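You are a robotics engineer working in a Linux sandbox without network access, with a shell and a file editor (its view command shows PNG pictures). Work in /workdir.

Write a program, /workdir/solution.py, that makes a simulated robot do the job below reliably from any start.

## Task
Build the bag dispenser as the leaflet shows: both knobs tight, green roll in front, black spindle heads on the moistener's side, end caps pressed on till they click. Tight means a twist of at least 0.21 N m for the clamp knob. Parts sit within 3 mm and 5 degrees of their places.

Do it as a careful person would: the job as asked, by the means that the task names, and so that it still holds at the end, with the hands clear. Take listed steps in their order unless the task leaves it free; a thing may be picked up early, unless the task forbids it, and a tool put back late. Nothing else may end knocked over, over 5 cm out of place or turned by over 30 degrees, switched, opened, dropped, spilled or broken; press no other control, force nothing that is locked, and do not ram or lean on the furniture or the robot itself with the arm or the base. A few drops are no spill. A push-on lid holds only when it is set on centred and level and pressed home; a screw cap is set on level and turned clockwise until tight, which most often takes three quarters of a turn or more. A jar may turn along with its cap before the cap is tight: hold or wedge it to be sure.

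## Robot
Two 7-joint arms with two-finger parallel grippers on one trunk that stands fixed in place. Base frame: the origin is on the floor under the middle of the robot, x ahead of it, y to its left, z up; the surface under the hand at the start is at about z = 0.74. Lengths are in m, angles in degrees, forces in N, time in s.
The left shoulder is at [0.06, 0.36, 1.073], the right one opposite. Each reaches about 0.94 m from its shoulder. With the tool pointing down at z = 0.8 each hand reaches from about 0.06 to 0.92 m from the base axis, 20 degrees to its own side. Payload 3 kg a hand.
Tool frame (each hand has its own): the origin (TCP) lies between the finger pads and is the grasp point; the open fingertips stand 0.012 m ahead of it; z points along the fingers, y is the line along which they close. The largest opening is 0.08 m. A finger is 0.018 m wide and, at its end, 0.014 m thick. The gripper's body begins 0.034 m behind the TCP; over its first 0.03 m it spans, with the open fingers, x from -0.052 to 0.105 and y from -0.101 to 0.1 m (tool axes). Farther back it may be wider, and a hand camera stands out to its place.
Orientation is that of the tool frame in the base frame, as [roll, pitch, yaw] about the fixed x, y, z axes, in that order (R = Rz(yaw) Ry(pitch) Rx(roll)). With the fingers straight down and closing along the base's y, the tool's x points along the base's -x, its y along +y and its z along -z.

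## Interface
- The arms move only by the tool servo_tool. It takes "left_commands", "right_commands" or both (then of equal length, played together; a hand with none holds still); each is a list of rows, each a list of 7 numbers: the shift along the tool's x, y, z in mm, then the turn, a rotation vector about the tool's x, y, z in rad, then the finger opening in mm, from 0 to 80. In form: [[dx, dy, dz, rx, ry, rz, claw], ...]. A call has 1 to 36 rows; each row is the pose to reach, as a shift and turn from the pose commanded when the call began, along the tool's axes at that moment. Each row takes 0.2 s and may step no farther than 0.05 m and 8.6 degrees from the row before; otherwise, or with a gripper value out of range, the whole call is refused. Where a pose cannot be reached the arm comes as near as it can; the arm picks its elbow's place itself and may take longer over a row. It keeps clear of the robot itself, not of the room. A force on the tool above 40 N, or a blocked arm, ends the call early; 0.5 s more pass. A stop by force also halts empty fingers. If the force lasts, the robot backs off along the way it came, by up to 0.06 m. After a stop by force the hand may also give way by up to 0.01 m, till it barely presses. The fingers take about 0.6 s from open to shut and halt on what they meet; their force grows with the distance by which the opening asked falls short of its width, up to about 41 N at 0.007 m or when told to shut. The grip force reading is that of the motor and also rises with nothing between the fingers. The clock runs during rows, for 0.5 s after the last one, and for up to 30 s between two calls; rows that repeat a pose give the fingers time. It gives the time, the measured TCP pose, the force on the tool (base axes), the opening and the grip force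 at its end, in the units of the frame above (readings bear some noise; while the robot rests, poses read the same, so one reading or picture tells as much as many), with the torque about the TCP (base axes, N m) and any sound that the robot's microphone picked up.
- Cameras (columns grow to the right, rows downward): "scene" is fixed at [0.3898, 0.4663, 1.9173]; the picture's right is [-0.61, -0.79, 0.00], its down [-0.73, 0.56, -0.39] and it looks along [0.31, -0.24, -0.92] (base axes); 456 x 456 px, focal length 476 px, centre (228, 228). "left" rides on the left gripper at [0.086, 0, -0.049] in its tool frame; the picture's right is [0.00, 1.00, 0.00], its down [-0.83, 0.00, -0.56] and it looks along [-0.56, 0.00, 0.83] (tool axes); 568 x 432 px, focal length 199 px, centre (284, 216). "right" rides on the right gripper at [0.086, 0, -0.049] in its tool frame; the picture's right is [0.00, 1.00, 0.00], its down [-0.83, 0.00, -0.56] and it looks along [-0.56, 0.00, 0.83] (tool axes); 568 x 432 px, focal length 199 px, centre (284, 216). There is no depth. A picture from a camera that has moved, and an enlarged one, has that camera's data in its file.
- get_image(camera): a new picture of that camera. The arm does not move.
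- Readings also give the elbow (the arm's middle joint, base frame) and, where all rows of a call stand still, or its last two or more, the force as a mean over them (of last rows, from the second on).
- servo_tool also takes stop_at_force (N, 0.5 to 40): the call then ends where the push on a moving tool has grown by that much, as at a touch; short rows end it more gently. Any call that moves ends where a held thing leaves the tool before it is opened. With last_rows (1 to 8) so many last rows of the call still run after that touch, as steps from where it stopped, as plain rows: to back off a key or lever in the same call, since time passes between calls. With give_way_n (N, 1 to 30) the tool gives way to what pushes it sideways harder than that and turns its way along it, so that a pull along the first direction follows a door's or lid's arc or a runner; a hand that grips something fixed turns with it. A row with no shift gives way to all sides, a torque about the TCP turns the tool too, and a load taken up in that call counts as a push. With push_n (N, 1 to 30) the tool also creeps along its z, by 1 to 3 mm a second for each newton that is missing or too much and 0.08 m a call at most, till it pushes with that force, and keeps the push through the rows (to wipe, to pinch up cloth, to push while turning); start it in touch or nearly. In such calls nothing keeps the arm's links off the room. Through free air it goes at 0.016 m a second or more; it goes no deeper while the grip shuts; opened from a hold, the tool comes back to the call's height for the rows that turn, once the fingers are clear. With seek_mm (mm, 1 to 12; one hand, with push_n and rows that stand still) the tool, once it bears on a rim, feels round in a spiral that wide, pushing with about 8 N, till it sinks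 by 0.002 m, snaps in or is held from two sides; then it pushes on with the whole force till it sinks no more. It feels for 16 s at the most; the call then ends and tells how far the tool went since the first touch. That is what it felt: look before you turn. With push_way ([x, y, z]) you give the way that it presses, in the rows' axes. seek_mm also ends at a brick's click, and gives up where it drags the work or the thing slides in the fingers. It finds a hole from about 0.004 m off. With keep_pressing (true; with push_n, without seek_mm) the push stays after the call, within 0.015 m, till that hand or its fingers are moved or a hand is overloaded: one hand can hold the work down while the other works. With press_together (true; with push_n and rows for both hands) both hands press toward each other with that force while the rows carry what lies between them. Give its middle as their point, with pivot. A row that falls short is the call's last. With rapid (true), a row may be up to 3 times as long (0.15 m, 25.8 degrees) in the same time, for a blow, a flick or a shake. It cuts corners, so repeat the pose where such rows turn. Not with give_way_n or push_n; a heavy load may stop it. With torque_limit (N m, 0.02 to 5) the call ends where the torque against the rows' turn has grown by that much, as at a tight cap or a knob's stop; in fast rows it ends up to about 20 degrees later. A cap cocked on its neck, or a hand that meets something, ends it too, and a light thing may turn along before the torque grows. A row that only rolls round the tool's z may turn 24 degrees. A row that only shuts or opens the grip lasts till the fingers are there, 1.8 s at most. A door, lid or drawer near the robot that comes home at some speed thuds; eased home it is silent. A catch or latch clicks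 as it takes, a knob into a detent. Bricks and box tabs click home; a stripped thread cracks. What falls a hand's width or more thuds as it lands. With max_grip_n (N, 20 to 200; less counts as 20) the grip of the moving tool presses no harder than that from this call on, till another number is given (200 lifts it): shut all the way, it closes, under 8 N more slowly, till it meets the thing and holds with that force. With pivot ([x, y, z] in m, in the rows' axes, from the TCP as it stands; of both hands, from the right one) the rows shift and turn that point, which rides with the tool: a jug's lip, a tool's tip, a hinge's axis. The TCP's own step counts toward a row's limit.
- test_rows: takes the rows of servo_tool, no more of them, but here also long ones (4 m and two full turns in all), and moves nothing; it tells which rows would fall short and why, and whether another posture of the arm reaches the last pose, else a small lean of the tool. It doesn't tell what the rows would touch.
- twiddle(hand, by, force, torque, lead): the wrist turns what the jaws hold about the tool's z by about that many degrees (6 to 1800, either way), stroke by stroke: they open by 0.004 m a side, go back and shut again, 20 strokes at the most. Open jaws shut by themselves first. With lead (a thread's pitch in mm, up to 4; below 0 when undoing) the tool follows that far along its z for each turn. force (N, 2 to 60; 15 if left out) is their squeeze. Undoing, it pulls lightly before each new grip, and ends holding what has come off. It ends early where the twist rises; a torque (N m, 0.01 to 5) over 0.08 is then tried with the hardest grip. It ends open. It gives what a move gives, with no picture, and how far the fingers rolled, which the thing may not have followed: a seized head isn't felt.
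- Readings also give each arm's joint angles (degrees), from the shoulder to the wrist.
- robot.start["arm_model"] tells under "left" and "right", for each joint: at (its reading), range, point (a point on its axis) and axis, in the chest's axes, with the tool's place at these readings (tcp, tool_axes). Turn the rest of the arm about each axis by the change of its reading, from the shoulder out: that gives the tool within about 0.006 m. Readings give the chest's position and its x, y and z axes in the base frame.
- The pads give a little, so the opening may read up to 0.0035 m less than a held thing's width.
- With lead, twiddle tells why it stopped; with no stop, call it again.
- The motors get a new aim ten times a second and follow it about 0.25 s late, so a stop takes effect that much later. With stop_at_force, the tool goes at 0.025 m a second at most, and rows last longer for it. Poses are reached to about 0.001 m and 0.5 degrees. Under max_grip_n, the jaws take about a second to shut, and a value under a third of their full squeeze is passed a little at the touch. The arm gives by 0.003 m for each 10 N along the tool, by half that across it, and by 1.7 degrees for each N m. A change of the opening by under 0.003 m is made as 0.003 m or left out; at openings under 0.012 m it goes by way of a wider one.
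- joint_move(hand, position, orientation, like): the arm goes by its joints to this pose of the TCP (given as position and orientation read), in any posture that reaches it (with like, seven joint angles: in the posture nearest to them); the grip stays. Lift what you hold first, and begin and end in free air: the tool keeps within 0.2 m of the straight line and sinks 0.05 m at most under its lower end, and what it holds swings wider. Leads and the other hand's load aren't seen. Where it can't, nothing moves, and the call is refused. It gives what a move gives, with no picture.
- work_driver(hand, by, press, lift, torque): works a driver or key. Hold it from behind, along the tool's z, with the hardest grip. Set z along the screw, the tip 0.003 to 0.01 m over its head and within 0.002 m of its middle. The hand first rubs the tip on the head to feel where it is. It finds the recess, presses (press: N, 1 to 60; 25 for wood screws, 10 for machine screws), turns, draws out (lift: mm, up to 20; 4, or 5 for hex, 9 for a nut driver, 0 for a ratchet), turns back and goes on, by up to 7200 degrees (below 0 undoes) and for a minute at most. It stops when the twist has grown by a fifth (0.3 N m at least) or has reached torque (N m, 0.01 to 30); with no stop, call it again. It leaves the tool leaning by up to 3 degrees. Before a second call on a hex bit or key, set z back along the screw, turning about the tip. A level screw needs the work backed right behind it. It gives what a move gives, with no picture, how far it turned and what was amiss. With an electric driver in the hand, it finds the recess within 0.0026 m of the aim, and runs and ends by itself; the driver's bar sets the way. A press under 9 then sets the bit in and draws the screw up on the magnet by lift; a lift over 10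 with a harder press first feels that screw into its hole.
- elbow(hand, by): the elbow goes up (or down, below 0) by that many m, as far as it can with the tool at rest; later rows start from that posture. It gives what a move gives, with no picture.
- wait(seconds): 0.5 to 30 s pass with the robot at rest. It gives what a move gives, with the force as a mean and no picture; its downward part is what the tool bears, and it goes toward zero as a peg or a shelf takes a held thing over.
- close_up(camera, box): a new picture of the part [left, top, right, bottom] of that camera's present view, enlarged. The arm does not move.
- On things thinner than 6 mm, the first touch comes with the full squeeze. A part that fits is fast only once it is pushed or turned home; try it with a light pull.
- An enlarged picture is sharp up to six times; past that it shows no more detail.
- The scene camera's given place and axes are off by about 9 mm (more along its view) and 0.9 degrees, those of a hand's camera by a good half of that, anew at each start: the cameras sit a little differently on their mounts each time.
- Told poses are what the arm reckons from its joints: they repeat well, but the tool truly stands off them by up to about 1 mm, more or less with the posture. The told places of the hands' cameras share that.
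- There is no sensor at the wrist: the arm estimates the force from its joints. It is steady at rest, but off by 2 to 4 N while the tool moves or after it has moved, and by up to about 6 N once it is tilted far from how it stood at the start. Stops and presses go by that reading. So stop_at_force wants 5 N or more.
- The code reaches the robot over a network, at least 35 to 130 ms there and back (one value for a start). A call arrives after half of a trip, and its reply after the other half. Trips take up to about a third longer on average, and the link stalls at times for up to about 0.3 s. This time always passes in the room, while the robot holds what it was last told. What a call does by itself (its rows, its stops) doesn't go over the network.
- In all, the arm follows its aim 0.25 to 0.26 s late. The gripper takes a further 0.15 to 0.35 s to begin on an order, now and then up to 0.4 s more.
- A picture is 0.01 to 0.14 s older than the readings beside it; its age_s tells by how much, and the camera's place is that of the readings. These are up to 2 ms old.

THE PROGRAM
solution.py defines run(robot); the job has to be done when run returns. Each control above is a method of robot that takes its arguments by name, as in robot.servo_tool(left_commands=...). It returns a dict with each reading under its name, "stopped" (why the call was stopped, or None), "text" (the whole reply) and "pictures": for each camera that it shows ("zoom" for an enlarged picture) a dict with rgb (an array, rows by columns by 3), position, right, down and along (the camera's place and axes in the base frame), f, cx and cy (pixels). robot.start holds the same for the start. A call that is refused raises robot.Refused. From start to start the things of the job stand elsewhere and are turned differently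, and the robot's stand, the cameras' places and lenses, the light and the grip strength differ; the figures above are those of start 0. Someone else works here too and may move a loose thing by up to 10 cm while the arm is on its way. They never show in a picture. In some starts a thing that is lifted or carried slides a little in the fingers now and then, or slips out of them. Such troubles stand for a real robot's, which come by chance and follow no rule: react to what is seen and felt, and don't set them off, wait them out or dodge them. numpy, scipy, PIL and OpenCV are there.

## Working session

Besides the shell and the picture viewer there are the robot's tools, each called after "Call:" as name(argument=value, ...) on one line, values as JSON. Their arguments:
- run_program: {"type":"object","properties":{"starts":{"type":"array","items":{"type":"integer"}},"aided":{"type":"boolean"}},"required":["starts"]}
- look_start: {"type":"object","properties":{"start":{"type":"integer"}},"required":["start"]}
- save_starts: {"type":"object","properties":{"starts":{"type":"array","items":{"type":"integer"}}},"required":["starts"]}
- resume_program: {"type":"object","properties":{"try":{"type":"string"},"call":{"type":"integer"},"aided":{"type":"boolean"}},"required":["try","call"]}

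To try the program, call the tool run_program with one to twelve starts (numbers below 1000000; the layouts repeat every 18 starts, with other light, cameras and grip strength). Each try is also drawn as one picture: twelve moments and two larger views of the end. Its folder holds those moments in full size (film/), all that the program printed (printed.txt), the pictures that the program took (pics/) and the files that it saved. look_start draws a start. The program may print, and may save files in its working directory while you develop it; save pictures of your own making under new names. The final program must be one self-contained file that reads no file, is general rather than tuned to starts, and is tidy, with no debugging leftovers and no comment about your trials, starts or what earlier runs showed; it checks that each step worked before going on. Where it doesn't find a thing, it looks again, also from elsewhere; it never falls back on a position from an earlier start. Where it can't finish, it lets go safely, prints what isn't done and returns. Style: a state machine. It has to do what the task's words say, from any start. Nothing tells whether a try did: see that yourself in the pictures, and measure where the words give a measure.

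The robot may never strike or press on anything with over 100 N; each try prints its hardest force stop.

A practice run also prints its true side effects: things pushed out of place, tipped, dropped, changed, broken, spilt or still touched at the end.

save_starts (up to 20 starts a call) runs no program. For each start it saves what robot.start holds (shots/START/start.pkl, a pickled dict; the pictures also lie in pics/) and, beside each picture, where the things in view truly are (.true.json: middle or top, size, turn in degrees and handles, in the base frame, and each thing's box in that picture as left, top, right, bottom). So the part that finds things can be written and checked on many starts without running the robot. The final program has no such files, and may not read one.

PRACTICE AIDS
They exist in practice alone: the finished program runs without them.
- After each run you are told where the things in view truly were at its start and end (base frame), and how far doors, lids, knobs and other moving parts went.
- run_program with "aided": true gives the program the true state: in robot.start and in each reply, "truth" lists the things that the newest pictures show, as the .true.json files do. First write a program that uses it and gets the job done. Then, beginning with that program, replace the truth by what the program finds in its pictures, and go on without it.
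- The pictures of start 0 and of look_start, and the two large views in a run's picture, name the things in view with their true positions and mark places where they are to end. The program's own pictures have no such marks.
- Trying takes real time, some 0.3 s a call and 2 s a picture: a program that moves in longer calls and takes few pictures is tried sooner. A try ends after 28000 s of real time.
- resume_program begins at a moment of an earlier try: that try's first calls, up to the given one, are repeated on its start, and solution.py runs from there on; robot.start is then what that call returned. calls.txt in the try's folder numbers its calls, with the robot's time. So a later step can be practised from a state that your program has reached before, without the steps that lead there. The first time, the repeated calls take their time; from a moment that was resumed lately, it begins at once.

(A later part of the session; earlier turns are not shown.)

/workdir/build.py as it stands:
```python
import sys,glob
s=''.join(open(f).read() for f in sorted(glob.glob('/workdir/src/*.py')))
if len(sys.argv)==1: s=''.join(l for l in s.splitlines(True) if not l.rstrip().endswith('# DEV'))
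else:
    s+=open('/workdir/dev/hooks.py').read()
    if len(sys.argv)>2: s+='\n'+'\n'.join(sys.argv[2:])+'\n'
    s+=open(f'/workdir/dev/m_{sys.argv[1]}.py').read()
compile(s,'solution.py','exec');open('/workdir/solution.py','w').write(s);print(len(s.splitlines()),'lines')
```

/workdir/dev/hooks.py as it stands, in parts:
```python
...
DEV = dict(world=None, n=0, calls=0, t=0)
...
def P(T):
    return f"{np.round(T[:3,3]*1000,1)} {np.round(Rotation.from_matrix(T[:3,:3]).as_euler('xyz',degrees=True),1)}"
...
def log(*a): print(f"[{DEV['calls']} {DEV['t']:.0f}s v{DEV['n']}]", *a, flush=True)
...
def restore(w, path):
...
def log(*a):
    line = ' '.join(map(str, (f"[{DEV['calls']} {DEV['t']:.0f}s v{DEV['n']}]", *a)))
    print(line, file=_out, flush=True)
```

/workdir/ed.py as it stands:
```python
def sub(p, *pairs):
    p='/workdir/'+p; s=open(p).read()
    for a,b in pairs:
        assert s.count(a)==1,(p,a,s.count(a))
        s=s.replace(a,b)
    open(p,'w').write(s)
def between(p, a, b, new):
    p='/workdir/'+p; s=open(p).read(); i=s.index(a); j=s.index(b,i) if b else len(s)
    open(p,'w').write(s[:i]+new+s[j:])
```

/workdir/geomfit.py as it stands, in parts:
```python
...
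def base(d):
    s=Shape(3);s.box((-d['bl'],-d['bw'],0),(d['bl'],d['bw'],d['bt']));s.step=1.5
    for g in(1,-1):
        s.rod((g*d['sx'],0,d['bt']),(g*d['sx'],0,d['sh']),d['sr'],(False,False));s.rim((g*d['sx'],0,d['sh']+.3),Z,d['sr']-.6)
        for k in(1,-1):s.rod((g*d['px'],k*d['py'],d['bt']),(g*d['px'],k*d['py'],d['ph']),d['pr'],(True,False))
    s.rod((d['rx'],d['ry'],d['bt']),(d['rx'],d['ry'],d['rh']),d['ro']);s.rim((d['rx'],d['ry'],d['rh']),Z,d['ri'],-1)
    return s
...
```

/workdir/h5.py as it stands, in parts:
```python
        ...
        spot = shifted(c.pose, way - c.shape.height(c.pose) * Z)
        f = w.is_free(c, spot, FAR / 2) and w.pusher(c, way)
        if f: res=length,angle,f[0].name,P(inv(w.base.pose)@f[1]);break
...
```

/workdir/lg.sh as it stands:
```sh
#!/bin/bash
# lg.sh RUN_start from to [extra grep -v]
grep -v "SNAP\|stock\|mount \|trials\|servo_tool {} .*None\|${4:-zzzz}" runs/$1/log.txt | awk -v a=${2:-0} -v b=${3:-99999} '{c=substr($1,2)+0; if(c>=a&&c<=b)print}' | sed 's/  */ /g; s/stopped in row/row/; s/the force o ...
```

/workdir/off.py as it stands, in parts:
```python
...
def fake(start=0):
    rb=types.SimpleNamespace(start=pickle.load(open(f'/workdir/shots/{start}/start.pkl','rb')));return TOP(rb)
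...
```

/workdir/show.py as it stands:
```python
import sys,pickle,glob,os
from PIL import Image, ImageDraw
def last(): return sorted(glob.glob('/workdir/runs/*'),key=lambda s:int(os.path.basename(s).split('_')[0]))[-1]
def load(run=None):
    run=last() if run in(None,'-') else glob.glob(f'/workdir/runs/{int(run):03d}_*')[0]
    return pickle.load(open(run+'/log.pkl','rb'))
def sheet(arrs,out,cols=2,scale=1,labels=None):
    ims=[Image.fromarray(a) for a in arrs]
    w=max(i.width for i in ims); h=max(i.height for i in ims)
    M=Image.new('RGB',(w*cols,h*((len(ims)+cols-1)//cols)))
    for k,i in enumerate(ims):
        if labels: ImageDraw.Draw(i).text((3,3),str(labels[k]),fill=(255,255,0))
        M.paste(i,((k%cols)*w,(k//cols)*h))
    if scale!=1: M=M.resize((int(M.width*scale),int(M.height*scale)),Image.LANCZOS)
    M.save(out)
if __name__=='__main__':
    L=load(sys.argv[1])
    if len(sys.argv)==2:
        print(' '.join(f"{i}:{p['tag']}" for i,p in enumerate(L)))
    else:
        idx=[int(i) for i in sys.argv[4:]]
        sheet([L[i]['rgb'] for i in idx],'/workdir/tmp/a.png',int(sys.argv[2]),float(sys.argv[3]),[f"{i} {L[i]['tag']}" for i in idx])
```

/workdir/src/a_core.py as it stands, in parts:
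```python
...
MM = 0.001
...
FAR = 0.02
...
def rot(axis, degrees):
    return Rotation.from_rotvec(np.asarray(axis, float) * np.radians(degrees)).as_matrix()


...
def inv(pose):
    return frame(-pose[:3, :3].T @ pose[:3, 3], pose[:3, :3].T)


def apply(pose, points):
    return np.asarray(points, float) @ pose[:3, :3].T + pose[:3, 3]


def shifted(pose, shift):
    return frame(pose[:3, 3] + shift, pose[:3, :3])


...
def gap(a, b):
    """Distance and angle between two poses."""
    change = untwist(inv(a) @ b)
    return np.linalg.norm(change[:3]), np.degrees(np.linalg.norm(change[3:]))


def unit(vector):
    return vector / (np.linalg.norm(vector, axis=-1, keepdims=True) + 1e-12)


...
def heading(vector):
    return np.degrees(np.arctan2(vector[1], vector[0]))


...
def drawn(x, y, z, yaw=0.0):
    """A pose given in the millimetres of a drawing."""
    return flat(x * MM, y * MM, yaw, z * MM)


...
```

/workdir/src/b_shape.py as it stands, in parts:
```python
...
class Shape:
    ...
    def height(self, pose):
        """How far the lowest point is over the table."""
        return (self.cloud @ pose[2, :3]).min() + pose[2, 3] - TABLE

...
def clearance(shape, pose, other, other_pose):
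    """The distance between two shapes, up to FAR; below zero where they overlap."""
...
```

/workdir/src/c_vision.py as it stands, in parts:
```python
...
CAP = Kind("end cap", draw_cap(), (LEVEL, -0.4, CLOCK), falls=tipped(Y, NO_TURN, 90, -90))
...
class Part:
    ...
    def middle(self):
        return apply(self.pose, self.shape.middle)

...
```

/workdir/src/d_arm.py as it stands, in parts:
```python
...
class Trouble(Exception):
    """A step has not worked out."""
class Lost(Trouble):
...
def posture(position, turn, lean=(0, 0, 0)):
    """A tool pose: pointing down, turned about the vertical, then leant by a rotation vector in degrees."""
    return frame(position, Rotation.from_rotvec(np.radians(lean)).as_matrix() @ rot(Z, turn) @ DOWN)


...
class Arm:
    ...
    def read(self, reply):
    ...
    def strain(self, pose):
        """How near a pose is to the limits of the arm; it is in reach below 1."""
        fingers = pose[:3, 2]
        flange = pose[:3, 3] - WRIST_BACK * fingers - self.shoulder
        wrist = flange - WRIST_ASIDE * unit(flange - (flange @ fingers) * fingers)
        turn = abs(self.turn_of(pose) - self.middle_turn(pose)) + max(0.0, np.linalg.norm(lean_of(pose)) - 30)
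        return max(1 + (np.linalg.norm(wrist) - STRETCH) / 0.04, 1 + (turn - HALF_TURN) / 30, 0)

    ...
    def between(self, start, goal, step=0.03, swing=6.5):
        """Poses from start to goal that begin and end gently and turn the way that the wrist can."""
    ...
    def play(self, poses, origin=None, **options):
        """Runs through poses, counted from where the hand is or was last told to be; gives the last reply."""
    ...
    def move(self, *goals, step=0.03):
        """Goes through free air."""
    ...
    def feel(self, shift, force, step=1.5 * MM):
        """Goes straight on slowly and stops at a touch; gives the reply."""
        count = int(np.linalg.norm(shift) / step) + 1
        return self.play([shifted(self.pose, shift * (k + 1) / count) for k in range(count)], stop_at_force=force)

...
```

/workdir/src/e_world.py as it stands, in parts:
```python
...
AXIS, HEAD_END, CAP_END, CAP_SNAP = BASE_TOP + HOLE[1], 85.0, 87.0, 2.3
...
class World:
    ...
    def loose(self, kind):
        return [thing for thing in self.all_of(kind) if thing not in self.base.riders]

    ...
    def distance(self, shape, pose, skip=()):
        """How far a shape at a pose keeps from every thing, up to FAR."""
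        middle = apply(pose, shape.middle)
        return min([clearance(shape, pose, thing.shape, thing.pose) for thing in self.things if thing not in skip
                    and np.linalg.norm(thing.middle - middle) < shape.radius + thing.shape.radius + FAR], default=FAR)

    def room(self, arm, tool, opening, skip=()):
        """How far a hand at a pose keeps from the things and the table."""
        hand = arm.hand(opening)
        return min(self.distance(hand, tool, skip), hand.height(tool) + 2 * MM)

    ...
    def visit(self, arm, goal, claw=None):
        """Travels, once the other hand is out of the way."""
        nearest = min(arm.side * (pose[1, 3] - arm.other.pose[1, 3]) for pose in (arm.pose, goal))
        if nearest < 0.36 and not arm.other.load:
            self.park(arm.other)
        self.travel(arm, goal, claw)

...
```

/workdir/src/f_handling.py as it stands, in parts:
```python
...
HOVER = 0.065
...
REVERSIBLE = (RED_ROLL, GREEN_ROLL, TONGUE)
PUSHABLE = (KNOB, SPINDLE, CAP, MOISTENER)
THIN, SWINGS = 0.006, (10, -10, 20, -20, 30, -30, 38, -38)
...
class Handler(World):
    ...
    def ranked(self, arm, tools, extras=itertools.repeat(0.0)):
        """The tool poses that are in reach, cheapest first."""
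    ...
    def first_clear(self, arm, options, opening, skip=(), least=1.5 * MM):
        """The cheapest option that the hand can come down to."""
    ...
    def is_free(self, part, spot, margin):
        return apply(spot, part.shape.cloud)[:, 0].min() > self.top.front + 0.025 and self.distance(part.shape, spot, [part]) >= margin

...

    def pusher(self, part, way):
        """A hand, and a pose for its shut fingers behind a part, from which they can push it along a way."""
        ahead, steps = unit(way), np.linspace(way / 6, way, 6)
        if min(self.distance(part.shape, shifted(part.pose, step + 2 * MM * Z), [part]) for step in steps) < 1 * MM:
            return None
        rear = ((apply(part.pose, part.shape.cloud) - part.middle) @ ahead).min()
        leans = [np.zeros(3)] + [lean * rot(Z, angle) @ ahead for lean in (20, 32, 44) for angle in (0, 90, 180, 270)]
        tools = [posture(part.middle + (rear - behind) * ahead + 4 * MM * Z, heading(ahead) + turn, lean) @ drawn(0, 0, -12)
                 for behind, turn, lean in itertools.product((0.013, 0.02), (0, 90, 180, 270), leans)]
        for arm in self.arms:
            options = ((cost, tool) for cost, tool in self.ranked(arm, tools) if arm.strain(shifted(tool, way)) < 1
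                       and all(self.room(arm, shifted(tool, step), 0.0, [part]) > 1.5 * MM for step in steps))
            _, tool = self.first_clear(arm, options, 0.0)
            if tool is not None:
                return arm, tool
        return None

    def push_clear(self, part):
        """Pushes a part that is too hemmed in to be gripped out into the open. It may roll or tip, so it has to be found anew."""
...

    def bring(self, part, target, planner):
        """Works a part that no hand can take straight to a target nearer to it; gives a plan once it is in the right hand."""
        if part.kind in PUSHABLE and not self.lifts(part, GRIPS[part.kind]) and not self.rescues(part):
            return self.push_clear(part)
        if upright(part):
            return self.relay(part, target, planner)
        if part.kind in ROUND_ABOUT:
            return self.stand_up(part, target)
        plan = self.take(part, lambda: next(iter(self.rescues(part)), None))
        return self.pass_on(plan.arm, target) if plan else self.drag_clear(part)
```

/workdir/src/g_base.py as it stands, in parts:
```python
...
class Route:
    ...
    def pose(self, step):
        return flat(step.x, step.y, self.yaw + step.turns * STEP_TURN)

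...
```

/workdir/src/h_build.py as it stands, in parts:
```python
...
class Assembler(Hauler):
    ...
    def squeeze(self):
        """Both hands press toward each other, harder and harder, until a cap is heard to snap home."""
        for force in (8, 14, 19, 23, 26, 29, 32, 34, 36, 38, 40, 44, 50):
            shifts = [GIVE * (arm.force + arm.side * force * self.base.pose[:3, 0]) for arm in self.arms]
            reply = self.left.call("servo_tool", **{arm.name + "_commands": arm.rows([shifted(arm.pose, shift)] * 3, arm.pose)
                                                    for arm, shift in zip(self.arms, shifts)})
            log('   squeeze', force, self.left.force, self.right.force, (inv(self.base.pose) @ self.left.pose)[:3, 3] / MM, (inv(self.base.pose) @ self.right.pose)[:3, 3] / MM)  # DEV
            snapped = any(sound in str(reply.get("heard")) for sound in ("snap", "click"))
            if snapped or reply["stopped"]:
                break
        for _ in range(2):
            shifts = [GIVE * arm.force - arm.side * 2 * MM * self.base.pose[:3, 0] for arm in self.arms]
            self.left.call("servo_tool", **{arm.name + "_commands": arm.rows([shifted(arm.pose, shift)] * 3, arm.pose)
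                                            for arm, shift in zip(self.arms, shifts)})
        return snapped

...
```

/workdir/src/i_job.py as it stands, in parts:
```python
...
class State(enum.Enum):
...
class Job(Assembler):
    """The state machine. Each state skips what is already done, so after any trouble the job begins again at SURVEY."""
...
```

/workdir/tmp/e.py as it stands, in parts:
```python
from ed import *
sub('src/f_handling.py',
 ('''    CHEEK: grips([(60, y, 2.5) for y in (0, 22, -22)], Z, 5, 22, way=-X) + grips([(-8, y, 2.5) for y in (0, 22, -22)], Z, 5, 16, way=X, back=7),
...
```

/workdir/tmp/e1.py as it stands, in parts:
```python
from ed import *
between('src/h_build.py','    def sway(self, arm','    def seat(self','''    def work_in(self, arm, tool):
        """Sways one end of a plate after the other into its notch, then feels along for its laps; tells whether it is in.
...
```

```bash
cd /workdir; PYTHONPATH=.:$PYTHONPATH python3 - <<'EOF'
from ed import sub
sub('src/f_handling.py',
('''        leans = [np.zeros(3)] + [lean * rot(Z, angle) @ ahead for lean in (20, 32, 44) for angle in (0, 90, 180, 270)]
        tools = [posture(part.middle + (rear - behind) * ahead + 4 * MM * Z, heading(ahead) + turn, lean) @ drawn(0, 0, -12)
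                 for behind, turn, lean in itertools.product((0.013, 0.02), (0, 90, 180, 270), leans)]
''','''        leans = [np.zeros(3)] + [lean * rot(Z, angle) @ ahead for lean in (15, 28, 42) for angle in range(0, 360, 45)]
        tools = [posture(part.middle + (rear - behind) * ahead + 8 * MM * Z, heading(ahead) + turn, lean) @ drawn(0, 0, -12)
                 for behind, turn, lean in itertools.product((0.013, 0.02, 0.035), (0, 90, 180, 270), leans)]
'''),
('''for step in steps) < 1 * MM:
''','''for step in steps) < 0.5 * MM:
'''))
EOF
timeout 570 python3 h5.py
```

```text
[-87.9  56.1  19.5] [ 0.3  0.7 95.2] (0.06, 90, 'left', '[-90.1  27.5  38.9] [169.3 -10.3   1. ]') 2
[-95.2 -61.7  20. ] [ 0.   0.  68.9] None 5
[-97.  -57.7  20. ] [ 0.   0.  22.6] None 6
[-87.6  26.4  25. ] [  0.   0. 123.] None 9
[-130.   33.   25.] [   0.     0.  -148.9] (0.04, 165, 'left', '[-102.4   25.6   43.3] [-152.2   -0.1 -104.9]') 2
[-90.2  45.3  20. ] [  0.    0.  161.4] None 13
[-77.7  54.9  20. ] [  0.    0.  -86.7] None 12
[-90.1 -22.   25. ] [   0.     0.  -134.9] None 2
[-98. -28.  25.] [  0.    0.  137.2] None 4
[-89.3  21.1  25. ] [   0.     0.  -133.1] None 5
[-78.5   8.   25. ] [   0.     0.  -169.5] None 3
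[-91.7  49.2  18.5] [ 0. 90.  0.] None 14
[-96.  -44.4  20. ] [   0.     0.  -174.5] None 5
[-80.2  62.5  20. ] [ 0.   0.  71.1] (0.06, 90, 'left', '[-85.8  29.8  38.5] [ 180.    27.8 -179.9]') 1
[-85.3 -16.1  23.5] [ 0. 90.  0.] None 4
[-86.1 -58.5  20. ] [  0.   0. -80.] None 6
[-85.  -45.6  20. ] [  0.    0.  140.5] None 5
[-88.1  84.3  20. ] [   0.     0.  -147.7] (0.04, 45, 'left', '[-124.7   50.8   39.5] [169.4  10.4 134.1]') 0
```

```bash
cd /workdir; cp src/f_handling.py old/f_handling_push.py; python3 - <<'EOF'
import re
p='src/f_handling.py';s=open(p).read()
a=s.index('    def pusher(');b=s.index('    def bring(')
s=s[:a]+'''    def fingertips_on(self, part, way):
        """A hand, and a pose for its shut fingers on top of a small part, from which they can draw it along a way."""
        steps = np.linspace(way / 6, way, 6)
        if min(self.distance(part.shape, shifted(part.pose, step + 3 * MM * Z), [part]) for step in steps) < 0.5 * MM:
            return None
        top = np.r_[part.middle[:2], apply(part.pose, part.shape.cloud)[:, 2].max() + 1 * MM]
        leans = [np.zeros(3)] + [lean * rot(Z, angle) @ self.base.pose[:3, 0] for lean in (15, 28, 40) for angle in range(0, 360, 45)]
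        tools = [posture(top, turn, lean) @ drawn(0, 0, -12) for turn, lean in itertools.product(range(0, 360, 45), leans)]
        for arm in self.arms:
            options = ((cost, tool) for cost, tool in self.ranked(arm, tools) if arm.strain(shifted(tool, way)) < 1
                       and all(self.room(arm, shifted(tool, step), 0.0, [part]) > 3 * MM for step in steps))
            _, tool = self.first_clear(arm, options, 0.0, [part], 3 * MM)
            if tool is not None:
                return arm, tool
        return None

    def coax_out(self, part):
        """Draws a small part that is too hemmed in to be gripped toward the open. It may roll or tip, so it has to be found anew."""
        for length, angle in itertools.product((0.04, 0.06, 0.09, 0.13), range(0, 360, 15)):
            way = length * rot(Z, angle) @ self.base.pose[:3, 0]
            found = self.is_free(part, shifted(part.pose, way - part.shape.height(part.pose) * Z), FAR / 2) and self.fingertips_on(part, way)
            if found:
                arm, tool = found
                log('coax', part.kind.name, arm.name, P(tool), way)  # DEV
                self.visit(arm, tool @ drawn(0, 0, -HOVER / MM), 0)
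                arm.move(tool @ drawn(0, 0, -15), step=0.01)
                if arm.feel(0.022 * tool[:3, 2], 7)["stopped"]:
                    pressed = shifted(arm.pose, -2 * MM * Z)
                    arm.play([pressed] + arm.between(pressed, shifted(pressed, way), 0.004), stop_at_force=20)
                raise Lost(part)
        raise Trouble(f"the {part.kind.name} lies where no hand can get it")

'''+s[b:]
s=s.replace('self.push_clear(part)','self.coax_out(part)').replace('PUSHABLE','SMALL_PARTS')
open(p,'w').write(s)
EOF
sed -i 's/w.pusher(c, way)/w.fingertips_on(c, way)/' h5.py; timeout 570 python3 h5.py; grep -n "def retake_stock" -A32 src/e_world.py
```

```text
[-87.9  56.1  19.5] [ 0.3  0.7 95.2] (0.06, 75, 'left', '[-93.5  56.1  43.1] [-179.    27.8 -177.8]') 0
[-95.2 -61.7  20. ] [ 0.   0.  68.9] (0.09, 165, 'left', '[-98.2 -61.7  44.5] [-179.5   14.8 -178. ]') 0
[-97.  -57.7  20. ] [ 0.   0.  22.6] (0.09, 165, 'left', '[-100.   -57.7   44.5] [-179.5   14.8 -178. ]') 0
[-87.6  26.4  25. ] [  0.   0. 123.] (0.09, 90, 'left', '[-93.1  26.4  48.5] [-179.    27.8 -177.8]') 0
[-130.   33.   25.] [   0.     0.  -148.9] (0.04, 150, 'left', '[-129.9   33.    49.9] [ 180.    -0.2 -178.2]') 0
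[-90.2  45.3  20. ] [  0.    0.  161.4] (0.09, 75, 'left', '[-95.8  45.3  43.5] [-179.    27.8 -177.8]') 0
[-77.7  54.9  20. ] [  0.    0.  -86.7] (0.09, 165, 'left', '[-81.6  58.9  43.5] [158.8 -18.5   5.5]') 5
[-90.1 -22.   25. ] [   0.     0.  -134.9] (0.09, 210, 'left', '[-95.6 -22.   48.5] [160.2  19.9 133.4]') 1
[-98. -28.  25.] [  0.    0.  137.2] (0.09, 195, 'left', '[-103.5  -28.1   48.5] [-152.2   -0.9  -88.3]') 0
[-89.3  21.1  25. ] [   0.     0.  -133.1] (0.09, 150, 'left', '[-94.9  21.1  48.5] [-159.    18.6 -129.6]') 0
[-78.5   8.   25. ] [   0.     0.  -169.5] (0.13, 105, 'left', '[-86.2   8.   47.2] [-178.4   39.7 -177.4]') 1
[-91.7  49.2  18.5] [ 0. 90.  0.] (0.06, 90, 'left', '[-97.2  49.2  40.2] [-179.    27.8 -177.8]') 0
[-96.  -44.4  20. ] [   0.     0.  -174.5] (0.09, 180, 'left', '[-99.  -44.4  44.5] [-179.5   14.8 -178. ]') 0
[-80.2  62.5  20. ] [ 0.   0.  71.1] (0.06, 90, 'left', '[-85.8  62.5  43.5] [-179.    27.8 -177.8]') 0
[-85.3 -16.1  23.5] [ 0. 90.  0.] None 2
[-86.1 -58.5  20. ] [  0.   0. -80.] (0.09, 165, 'left', '[-91.7 -58.5  43.5] [-179.    27.8 -177.8]') 0
[-85.  -45.6  20. ] [  0.    0.  140.5] (0.09, 180, 'left', '[-90.5 -45.6  43.5] [-179.    27.8 -177.8]') 0
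[-88.1  84.3  20. ] [   0.     0.  -147.7] (0.04, 45, 'left', '[-91.2  84.3  44.5] [-169.8  -10.7  -44.1]') 0
142:    def retake_stock(self, views):
143-        """Looks whether the things are still where they were, and searches for the others; gives the kinds not found."""
144-        overview, carriers = Overview(views, self.top), (self.base, self.block)
145-        for carrier in carriers:
146-            carrier.riders = [rider for rider in carrier.riders if not rider.doubted]
147-        carried = [thing for carrier in carriers for thing in (carrier, *carrier.riders)]
148-        others = [thing for thing in self.things if thing not in carried and thing.kind is not LEAFLET]
149-        self.things = self.all_of(LEAFLET) + carried
150-        missing = [carrier.kind for carrier in carriers if not self.follow(carrier, overview)]
151-        for thing in others:
152-            before = thing.pose
153-            fit([thing], views, self.things + [other for other in others if not other.doubted])
154-            if not thing.doubted and thing.support >= SURE and gap(before, thing.pose)[0] < 0.005:
155-                self.things.append(thing)
156-        for (kind, place), thing in itertools.product(PLACES, others):
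157-            if thing.kind is kind and thing not in self.things and not self.fitted(kind, place):
158-                self.reclaim(thing, place, views)
159-        for kind, count in MOVABLES:
160-            if not self.search(views, kind, count, [thing.pose for thing in others if thing.kind is kind]):
161-                missing.append(kind)
162-        return missing
163-
164-    def follow(self, carrier, overview):
165-        """Finds the base or the block where it was, or where it has been moved to."""
166-        before, others = carrier.pose, [thing for thing in self.things if thing is not carrier and thing not in carrier.riders]
167-        kind = FULL_BLOCK if carrier is self.block and len(carrier.riders) > 1 else carrier.kind
168-        poses = [min(guess.pose, guess.pose @ drawn(0, 0, 0, 180), key=lambda pose: gap(before, pose)[1])
169-                 for guess in overview.find(kind, 1, others)]
170-        rings = [[shifted(before, reach * way) for way in circle(Z, count)] for reach, count in ((0.03, 4), (0.07, 8))]
171-        for starts, spreads in (([before] + poses, ROUGH), *((ring, (20, 16) + WIDE) for ring in rings)):
172-            fit_best(carrier, starts, overview.views, others, spreads, ON_TABLE)
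173-            fit([carrier], overview.views, others, ROUGH, ON_TABLE)
174-            if np.mean([member.support for member in (carrier, *carrier.riders)]) >= SURE:
```

```bash
cd /workdir; PYTHONPATH=.:$PYTHONPATH python3 - <<'EOF'
from ed import sub
sub('src/h_build.py',
('''            if snapped or reply["stopped"]:
''','''            capless = gap(self.left.pose, self.right.pose)[0] < (HEAD_END + CAP_END + 14) * MM
            if snapped or capless or reply["stopped"]:
'''))
EOF
for d in runs/06[7-9]* runs/07[5-7]*; do grep -a "squeeze" $d/log.txt; done | python3 -c "
import sys,re,numpy as np
v=[]
for l in sys.stdin:
    g=re.findall(r'\[([-0-9. ]+)\]',l); a,b=[np.array(x.split(),float) for x in g[-2:]]; v.append(np.linalg.norm(a-b))
print(np.round(np.sort(v)[:22],1))"
cat > dev/m_res2.py <<'EOF'
def run(robot):
    w = Job(robot); restore(w, '/workdir/runs/078_start183/s/980.pkl')
    for a in w.arms: a.read(robot.start)
    first = [State.CAPS]; survey = w.on_survey
    w.on_survey = lambda: first.pop() if first else survey()
    w.on_plates = lambda: State.END
    w.centre_roll = lambda *a: None
    w.run()
EOF
python3 build.py res2; grep -n "" runs/078_start183/calls.txt | sed -n '972,984p'; head -3 runs/078_start183/calls.txt
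```

```text
[184.  184.  184.  184.1 184.1 184.2 184.4 184.4 184.4 184.4 184.6 188.2
 188.3 188.4 188.4 188.4 188.5 188.8 188.8 188.9 188.9 188.9]
2614 lines
972:972 2373.9 s servo_tool
973:973 2374.1 s close_up
974:974 2378.4 s servo_tool
975:975 2378.6 s close_up
976:976 2382.8 s servo_tool
977:977 2383.0 s close_up
978:978 2414.3 s servo_tool
979:979 2416.2 s servo_tool
980:980 2420.2 s servo_tool
981:981 2422.7 s servo_tool
982:982 2422.8 s get_image
983:983 2428.1 s servo_tool
984:984 2428.2 s get_image
1 3.6 s servo_tool
2 6.9 s servo_tool
3 9.4 s servo_tool
```

Call:
resume_program(try="078_start183", call=976)

```text
start 183: the program ran to its end; ended at 3012 s after 157 calls; force stops 1, the hardest at 41 N; side effects: none; picture: runs/080_start183/film.png
truly, at the start (base frame, m): dispenser base middle [0.769, 0.058, 0.754], turned 55.0 degrees; dispenser cheek middle [0.864, -0.235, 0.782], turned 66.0 degrees; dispenser cheek middle [0.958, 0.385, 0.782], turned -8.0 degrees; green produce roll middle [0.615, 0.345, 0.765], turned -174.0 degrees; roll spindle middle [0.645, -0.312, 0.766], turned 153.0 degrees; red produce roll middle [0.737, 0.341, 0.765], turned 178.0 degrees; roll spindle middle [0.697, -0.341, 0.766], turned 153.0 degrees; tongue bar middle [0.806, 0.438, 0.771], turned -90.0 degrees; notice plate middle [0.862, 0.438, 0.785], turned -90.0 degrees; finger moistener middle [0.862, -0.381, 0.756], turned -99.0 degrees; clamp knob middle [0.656, -0.175, 0.755], turned -83.0 degrees; clamp knob middle [0.594, -0.178, 0.755], turned -100.0 degrees; end cap middle [0.678, 0.405, 0.751], turned -165.0 degrees; end cap middle [0.634, 0.453, 0.751], turned -171.0 degrees; spindle rest middle [0.677, -0.316, 0.754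], turned -120.0 degrees
truly, at the end (base frame, m): dispenser base middle [0.667, 0.073, 0.754], turned -92.0 degrees; dispenser cheek middle [0.664, -0.018, 0.79], turned -93.0 degrees; dispenser cheek middle [0.67, 0.164, 0.79], turned 87.0 degrees; green produce roll middle [0.631, 0.074, 0.792], turned 178.0 degrees; roll spindle middle [0.703, 0.069, 0.795], turned -2.0 degrees; red produce roll middle [0.703, 0.07, 0.792], turned -2.0 degrees; roll spindle middle [0.631, 0.072, 0.795], turned 178.0 degrees; tongue bar middle [0.806, 0.438, 0.771], turned -90.0 degrees; notice plate middle [0.862, 0.438, 0.785], turned -90.0 degrees; finger moistener middle [0.862, -0.381, 0.756], turned -99.0 degrees; clamp knob middle [0.663, -0.042, 0.768], turned -88.0 degrees; clamp knob middle [0.671, 0.188, 0.768], turned -115.0 degrees; end cap middle [0.77, 0.124, 0.75], turned 31.0 degrees; end cap middle [0.634, 0.453, 0.751], turned -171.0 degrees; bread bag roll middle [0.674, -0.687, 0.762], turned 0.0 degrees; spindle rest middle [0.677, -0.316, 0.754], turned -120.0 degrees
While trying to press the end caps on: the end cap is not where it was thought to be.
While trying to press the end caps on: there is no place to which a hand can bring the end cap.
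While trying to press the end caps on: the end cap is not where it was thought to be.
solution.py:2418: UserWarning: Gimbal lock detected. Setting third angle to zero since it is not possible to uniquely determine all angles.
  report(self)  # DEV
While trying to press the end caps on: the end cap lies where no hand can get it.
While trying to press the end caps on: the end cap lies where no hand can get it.
While trying to press the end caps on: the end cap lies where no hand can get it.
While trying to press the end caps on: the end cap lies where no hand can get it.
While trying to press the end caps on: the end cap lies where no hand can get it.
Not done: press the end caps on; set the notice plate and the tongue bar in their notches; put the moistener in its ring; check the finished dispenser.
```

```bash
cd /workdir; W=190 ./lg.sh 080_start183 0 99999 "STATE" | head -24; python3 off.py 80.183 4 0.7 raw 8 10 29 31 2>&1 | tail -1; ls runs/080_start183/v | wc -l
```

```text
[980 0s v0] coax end cap left [726.5 163.4 782.6] [-179. 28. 90.4] [0.06 -0.02 0. ]
[983 2409s v0] left servo_tool {'stop_at_force': 7} [726.8 163.3 783.4] [-179.5 28. 90.3] F [0.8 1.1 1.6] M [-0.03 0.04 -0.05] w 0.0 30.4 | row 14 (left hand): touch
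[984 2414s v0] left servo_tool {'stop_at_force': 20} [783.3 146.1 782.3] [-178.9 28.1 90.1] F [0.4 1.4 4.6] M [-0.08 -0.06 0.07] w 0.0 30.6 | None {}
[984 2414s v0] TROUBLE CAPS the end cap is not where it was thought to be
[1010 2486s v11] examine end cap 0.43 [766.9 141.9 754.6] [-1.3 10. -10.7]
[1010 2486s v11] take end cap left [768.4 143.5 761.2] [-169.6 14.8 81.9] [800.2 150.1 758.3] [180. -15. -2.]
[1012 2517s v12] measure left end cap 0.49 [1.36 0.55 0.25] [25.28 3.23 -142.86]
[1012 2517s v12] TROUBLE CAPS there is no place to which a hand can bring the end cap
[1032 2591s v20] coax end cap left [767.9 148.1 777.9] [-150.3 -28.1 -142.4] [0.02 -0.04 0. ]
[1035 2622s v20] left servo_tool {'stop_at_force': 7} [768.5 150.9 782.4] [-150.2 -28.2 -142.3] F [-0.2 0.7 0.2] M [-0.04 -0.12 0.15] w 0.0 26.1 | row 11 (left hand): touch
[1036 2625s v20] left servo_tool {'stop_at_force': 20} [786.4 116.1 779.2] [-150.2 -28.2 -142.3] F [0. 2. 0.8] M [-0.12 -0.11 0.11] w 0.0 25.6 | None {}
[1036 2625s v20] TROUBLE CAPS the end cap is not where it was thought to be
[1062 2694s v31] examine end cap 0.82 [769.2 123.5 749.7] [168.4 89.5 168.5]
[1062 2694s v31] TROUBLE CAPS the end cap lies where no hand can get it
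[1082 2768s v39] TROUBLE CAPS the end cap lies where no hand can get it
[1100 2838s v47] TROUBLE CAPS the end cap lies where no hand can get it
[1118 2908s v55] TROUBLE CAPS the end cap lies where no hand can get it
[1136 2978s v63] TROUBLE CAPS the end cap lies where no hand can get it
63
```

```bash
cd /workdir; cat > h7.py <<'EOF'
from off import *
import warnings
warnings.simplefilter('ignore')
w=fake(183%18); restore(w,'runs/080_start183/s/1062.pkl')
c=min(w.loose(CAP),key=lambda c:gap(c.pose,w.base.pose)[0]); B=w.base.pose; arm=w.left
print(P(inv(B)@c.pose),[(t.kind.name,round(clearance(c.shape,c.pose,t.shape,t.pose)/MM,1)) for t in w.things if t is not c and clearance(c.shape,c.pose,t.shape,t.pose)<.02], c.shape.height(c.pose))
for length in (.04,.09):
  for angle in range(0,360,30):
    way=length*rot(Z,angle)@B[:3,0]; steps=np.linspace(way/6,way,6)
    free=w.is_free(c, shifted(c.pose, way - c.shape.height(c.pose) * Z), FAR / 2)
    if free: print(length,angle,round(min(w.distance(c.shape, shifted(c.pose, s + 3 * MM * Z), [c]) for s in steps)/MM,1), bool(w.fingertips_on(c,way)))
top = np.r_[c.middle[:2], apply(c.pose, c.shape.cloud)[:, 2].max() + 1 * MM]
leans = [np.zeros(3)] + [lean * rot(Z, angle) @ B[:3, 0] for lean in (15, 28, 40) for angle in range(0, 360, 45)]
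tools = [posture(top, turn, lean) @ drawn(0, 0, -12) for turn, lean in itertools.product(range(0, 360, 45), leans)]
r=sorted([(round(min(w.room(arm,t@drawn(0,0,-b),0.0,[c]) for b in (0,15,35))/MM,1),P(inv(B)@t)) for _,t in w.ranked(arm,tools)],reverse=True);print(len(r),r[:4])
EOF
timeout 300 python3 h7.py | sed 's/np.float64//g'; python3 off.py 80.183 3 0.8 10 29 30 2>&1 | tail -1
```

```text
[-54.7 100.1  10.4] [ 80.9  89.8 172.8] [('base', (1.2)), ('cheek', (6.0))] 0.0
0.04 30 4.5 False
0.04 60 7.0 False
0.04 90 7.9 False
0.04 120 7.0 False
0.04 150 4.5 False
0.09 30 8.7 False
0.09 60 14.2 False
0.09 90 16.2 False
0.09 120 14.2 False
0.09 150 8.7 False
108 [((0.3), '[-60.3 100.1  32. ] [-160.2  -19.9  -46.5]'), ((-0.2), '[-56.8 102.3  33. ] [179.3 -14.8 -42.9]'), ((-0.2), '[-56.8 102.3  33. ] [-179.3   14.8  137.1]'), ((-0.7), '[-56.8 102.3  33. ] [-169.9  -10.9  -89. ]')]
```

View /workdir/tmp/a.png

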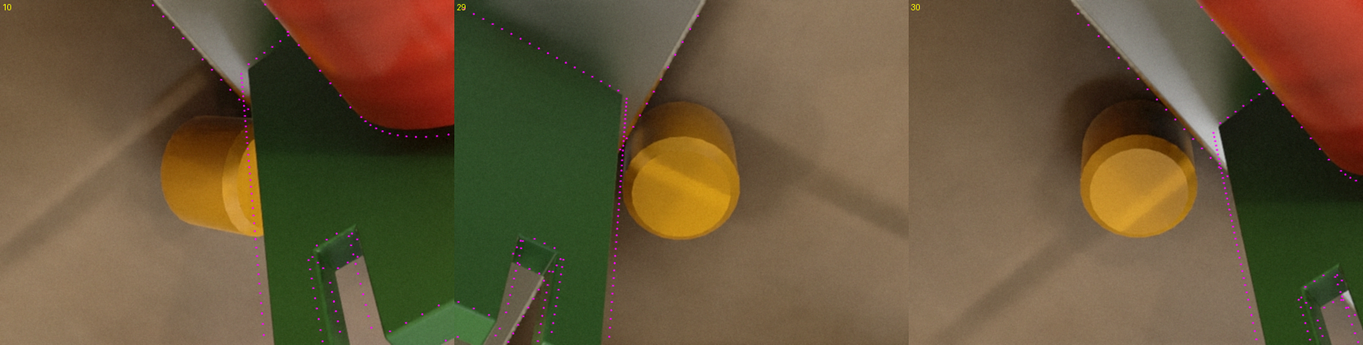

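```bash
cd /workdir; PYTHONPATH=.:$PYTHONPATH python3 - <<'EOF'
from ed import sub
sub('src/f_handling.py',
('''        tools = [posture(top, turn, lean) @ drawn(0, 0, -12) for turn, lean in itertools.product(range(0, 360, 45), leans)]
        for arm in self.arms:
            options = ((cost, tool) for cost, tool in self.ranked(arm, tools) if arm.strain(shifted(tool, way)) < 1
                       and all(self.room(arm, shifted(tool, step), 0.0, [part]) > 3 * MM for step in steps))
            _, tool = self.first_clear(arm, options, 0.0, [part], 3 * MM)
''','''        for ahead, arm in itertools.product((0, 0.008), self.arms):
            tools = [posture(top + ahead * unit(way), turn, lean) @ drawn(0, 0, -12) for turn, lean in itertools.product(range(0, 360, 45), leans)]
            options = ((cost, tool) for cost, tool in self.ranked(arm, tools) if arm.strain(shifted(tool, way)) < 1
                       and all(self.room(arm, shifted(tool, step), 0.0, [part]) > 2 * MM for step in steps))
            _, tool = self.first_clear(arm, options, 0.0, [part], 2 * MM)
'''),
('''        for length, angle in itertools.product((0.04, 0.06, 0.09, 0.13), range(0, 360, 15)):
            way = length * rot(Z, angle) @ self.base.pose[:3, 0]
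''','''        outward = unit((part.middle - self.base.middle) * (1, 1, 0))
        for angle, length in itertools.product(sorted(range(-180, 180, 20), key=abs), (0.05, 0.08, 0.12)):
            way = length * rot(Z, angle) @ outward
'''),
('''                    pressed = shifted(arm.pose, -2 * MM * Z)
                    arm.play([pressed] + arm.between(pressed, shifted(pressed, way), 0.004), stop_at_force=20)
''','''                    arm.play(arm.between(arm.pose, shifted(arm.pose, way), 0.004), push_n=7, push_way=(-arm.pose[2, :3]).tolist())
'''))
EOF
cat > h5.py <<'EOF'
from off import *
import time, warnings
warnings.simplefilter('ignore')
for s in ('078_start183/s/980','080_start183/s/1010','080_start183/s/1062'):
    w=fake(183%18); restore(w,f'runs/{s}.pkl')
    c=min(w.loose(CAP),key=lambda c:gap(c.pose,w.base.pose)[0]);t=time.time();res=None
    outward = unit((c.middle - w.base.middle) * (1, 1, 0))
    for angle, length in itertools.product(sorted(range(-180, 180, 20), key=abs), (0.05, 0.08, 0.12)):
        way = length * rot(Z, angle) @ outward
        f = w.is_free(c, shifted(c.pose, way - c.shape.height(c.pose) * Z), FAR / 2) and w.fingertips_on(c, way)
        if f: res=length,angle,f[0].name,P(inv(w.base.pose)@f[1]);break
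    print(P(inv(w.base.pose)@c.pose),res,round(time.time()-t),flush=True)
EOF
timeout 200 python3 h5.py; python3 build.py res2
```

```text
[-87.9  56.1  19.5] [ 0.3  0.7 95.2] (0.12, 0, 'left', '[-90.9  56.1  44.1] [-179.5   14.8 -178. ]') 0
[-73.3  96.9  15. ] [-1.1 10.  81.3] (0.05, 0, 'left', '[-76.3  96.9  40.7] [-169.8  -10.7  -44. ]') 0
[-54.7 100.1  10.4] [ 80.9  89.8 172.8] (0.05, 0, 'left', '[-64.1 107.1  32. ] [152.2   0.9  91.8]') 1
2614 lines
```

Call:
resume_program(try="078_start183", call=976)

```text
start 183: the program ran to its end; ended at 2714 s after 165 calls; force stops 0; side effects: none; picture: runs/081_start183/film.png
truly, at the start (base frame, m): dispenser base middle [0.769, 0.058, 0.754], turned 55.0 degrees; dispenser cheek middle [0.864, -0.235, 0.782], turned 66.0 degrees; dispenser cheek middle [0.958, 0.385, 0.782], turned -8.0 degrees; green produce roll middle [0.615, 0.345, 0.765], turned -174.0 degrees; roll spindle middle [0.645, -0.312, 0.766], turned 153.0 degrees; red produce roll middle [0.737, 0.341, 0.765], turned 178.0 degrees; roll spindle middle [0.697, -0.341, 0.766], turned 153.0 degrees; tongue bar middle [0.806, 0.438, 0.771], turned -90.0 degrees; notice plate middle [0.862, 0.438, 0.785], turned -90.0 degrees; finger moistener middle [0.862, -0.381, 0.756], turned -99.0 degrees; clamp knob middle [0.656, -0.175, 0.755], turned -83.0 degrees; clamp knob middle [0.594, -0.178, 0.755], turned -100.0 degrees; end cap middle [0.678, 0.405, 0.751], turned -165.0 degrees; end cap middle [0.634, 0.453, 0.751], turned -171.0 degrees; spindle rest middle [0.677, -0.316, 0.754], turned -120.0 degrees
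truly, at the end (base frame, m): dispenser base middle [0.667, 0.073, 0.754], turned -92.0 degrees; dispenser cheek middle [0.664, -0.017, 0.79], turned -93.0 degrees; dispenser cheek middle [0.67, 0.164, 0.79], turned 87.0 degrees; green produce roll middle [0.631, 0.073, 0.792], turned 178.0 degrees; roll spindle middle [0.703, 0.069, 0.795], turned -2.0 degrees; red produce roll middle [0.703, 0.071, 0.792], turned -1.0 degrees; roll spindle middle [0.631, 0.072, 0.795], turned 178.0 degrees; tongue bar middle [0.806, 0.438, 0.771], turned -90.0 degrees; notice plate middle [0.862, 0.438, 0.785], turned -90.0 degrees; finger moistener middle [0.862, -0.381, 0.756], turned -99.0 degrees; clamp knob middle [0.663, -0.041, 0.768], turned -88.0 degrees; clamp knob middle [0.671, 0.188, 0.768], turned -115.0 degrees; end cap middle [0.705, 0.148, 0.795], turned -2.0 degrees; end cap middle [0.633, 0.151, 0.795], turned -2.0 degrees; spindle rest middle [0.677, -0.316, 0.754], turned -120.0 degrees; plate block middle [0.834, 0.438, 0.75], turned -90.0 degrees
While trying to press the end caps on: the end cap is not where it was thought to be.
```

```bash
cd /workdir; python3 build.py; cp solution.py old/final_081.py; python3 -c "
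import ast;ast.parse(open('solution.py').read())"; grep -n "DEV\|log(\|snap(\|report(\|pickle\|open(\|start[0-9]\|TODO" solution.py | head; python3 -m pyflakes solution.py 2>&1 | head; awk 'length>160' solution.py | wc -l; grep -n "SMALL" solution.py | head; sed -n 1,30p solution.py
```

```text
2506 lines
524:        return np.log(cv2.GaussianBlur(self.rgb.astype(np.float32), (0, 0), 0.5) + 3)
python3.13: No module named pyflakes
0
434:LEVEL, SMALL = np.eye(3), 0.04
832:        for score, pose in peaks[:3] if lift is not None and kind.shape.radius > SMALL else ():
1232:        if part.shape.radius < SMALL:
1408:SMALL_PARTS = (KNOB, SPINDLE, CAP, MOISTENER)
1759:        if part.kind in SMALL_PARTS and not self.lifts(part, GRIPS[part.kind]) and not self.rescues(part):
"""Builds the bag dispenser of the leaflet with two arms.

The parts are found by colour, measured by fitting edge models to the hand cameras' pictures,
and put together by a state machine in which every step is checked before the next one begins.
Lengths are in metres and angles in degrees; the part drawings are in millimetres.
"""
import collections
import enum
import functools
import heapq
import itertools
import math

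import cv2
import numpy as np
from scipy.spatial.transform import Rotation

MM = 0.001
TABLE = 0.74
HANDS = ("left", "right")
X, Y, Z = np.eye(3)
CLOUD_STEP = 0.006
FAR = 0.02


# ---------------------------------------------------------------- geometry

def rot(axis, degrees):
    return Rotation.from_rotvec(np.asarray(axis, float) * np.radians(degrees)).as_matrix()
```

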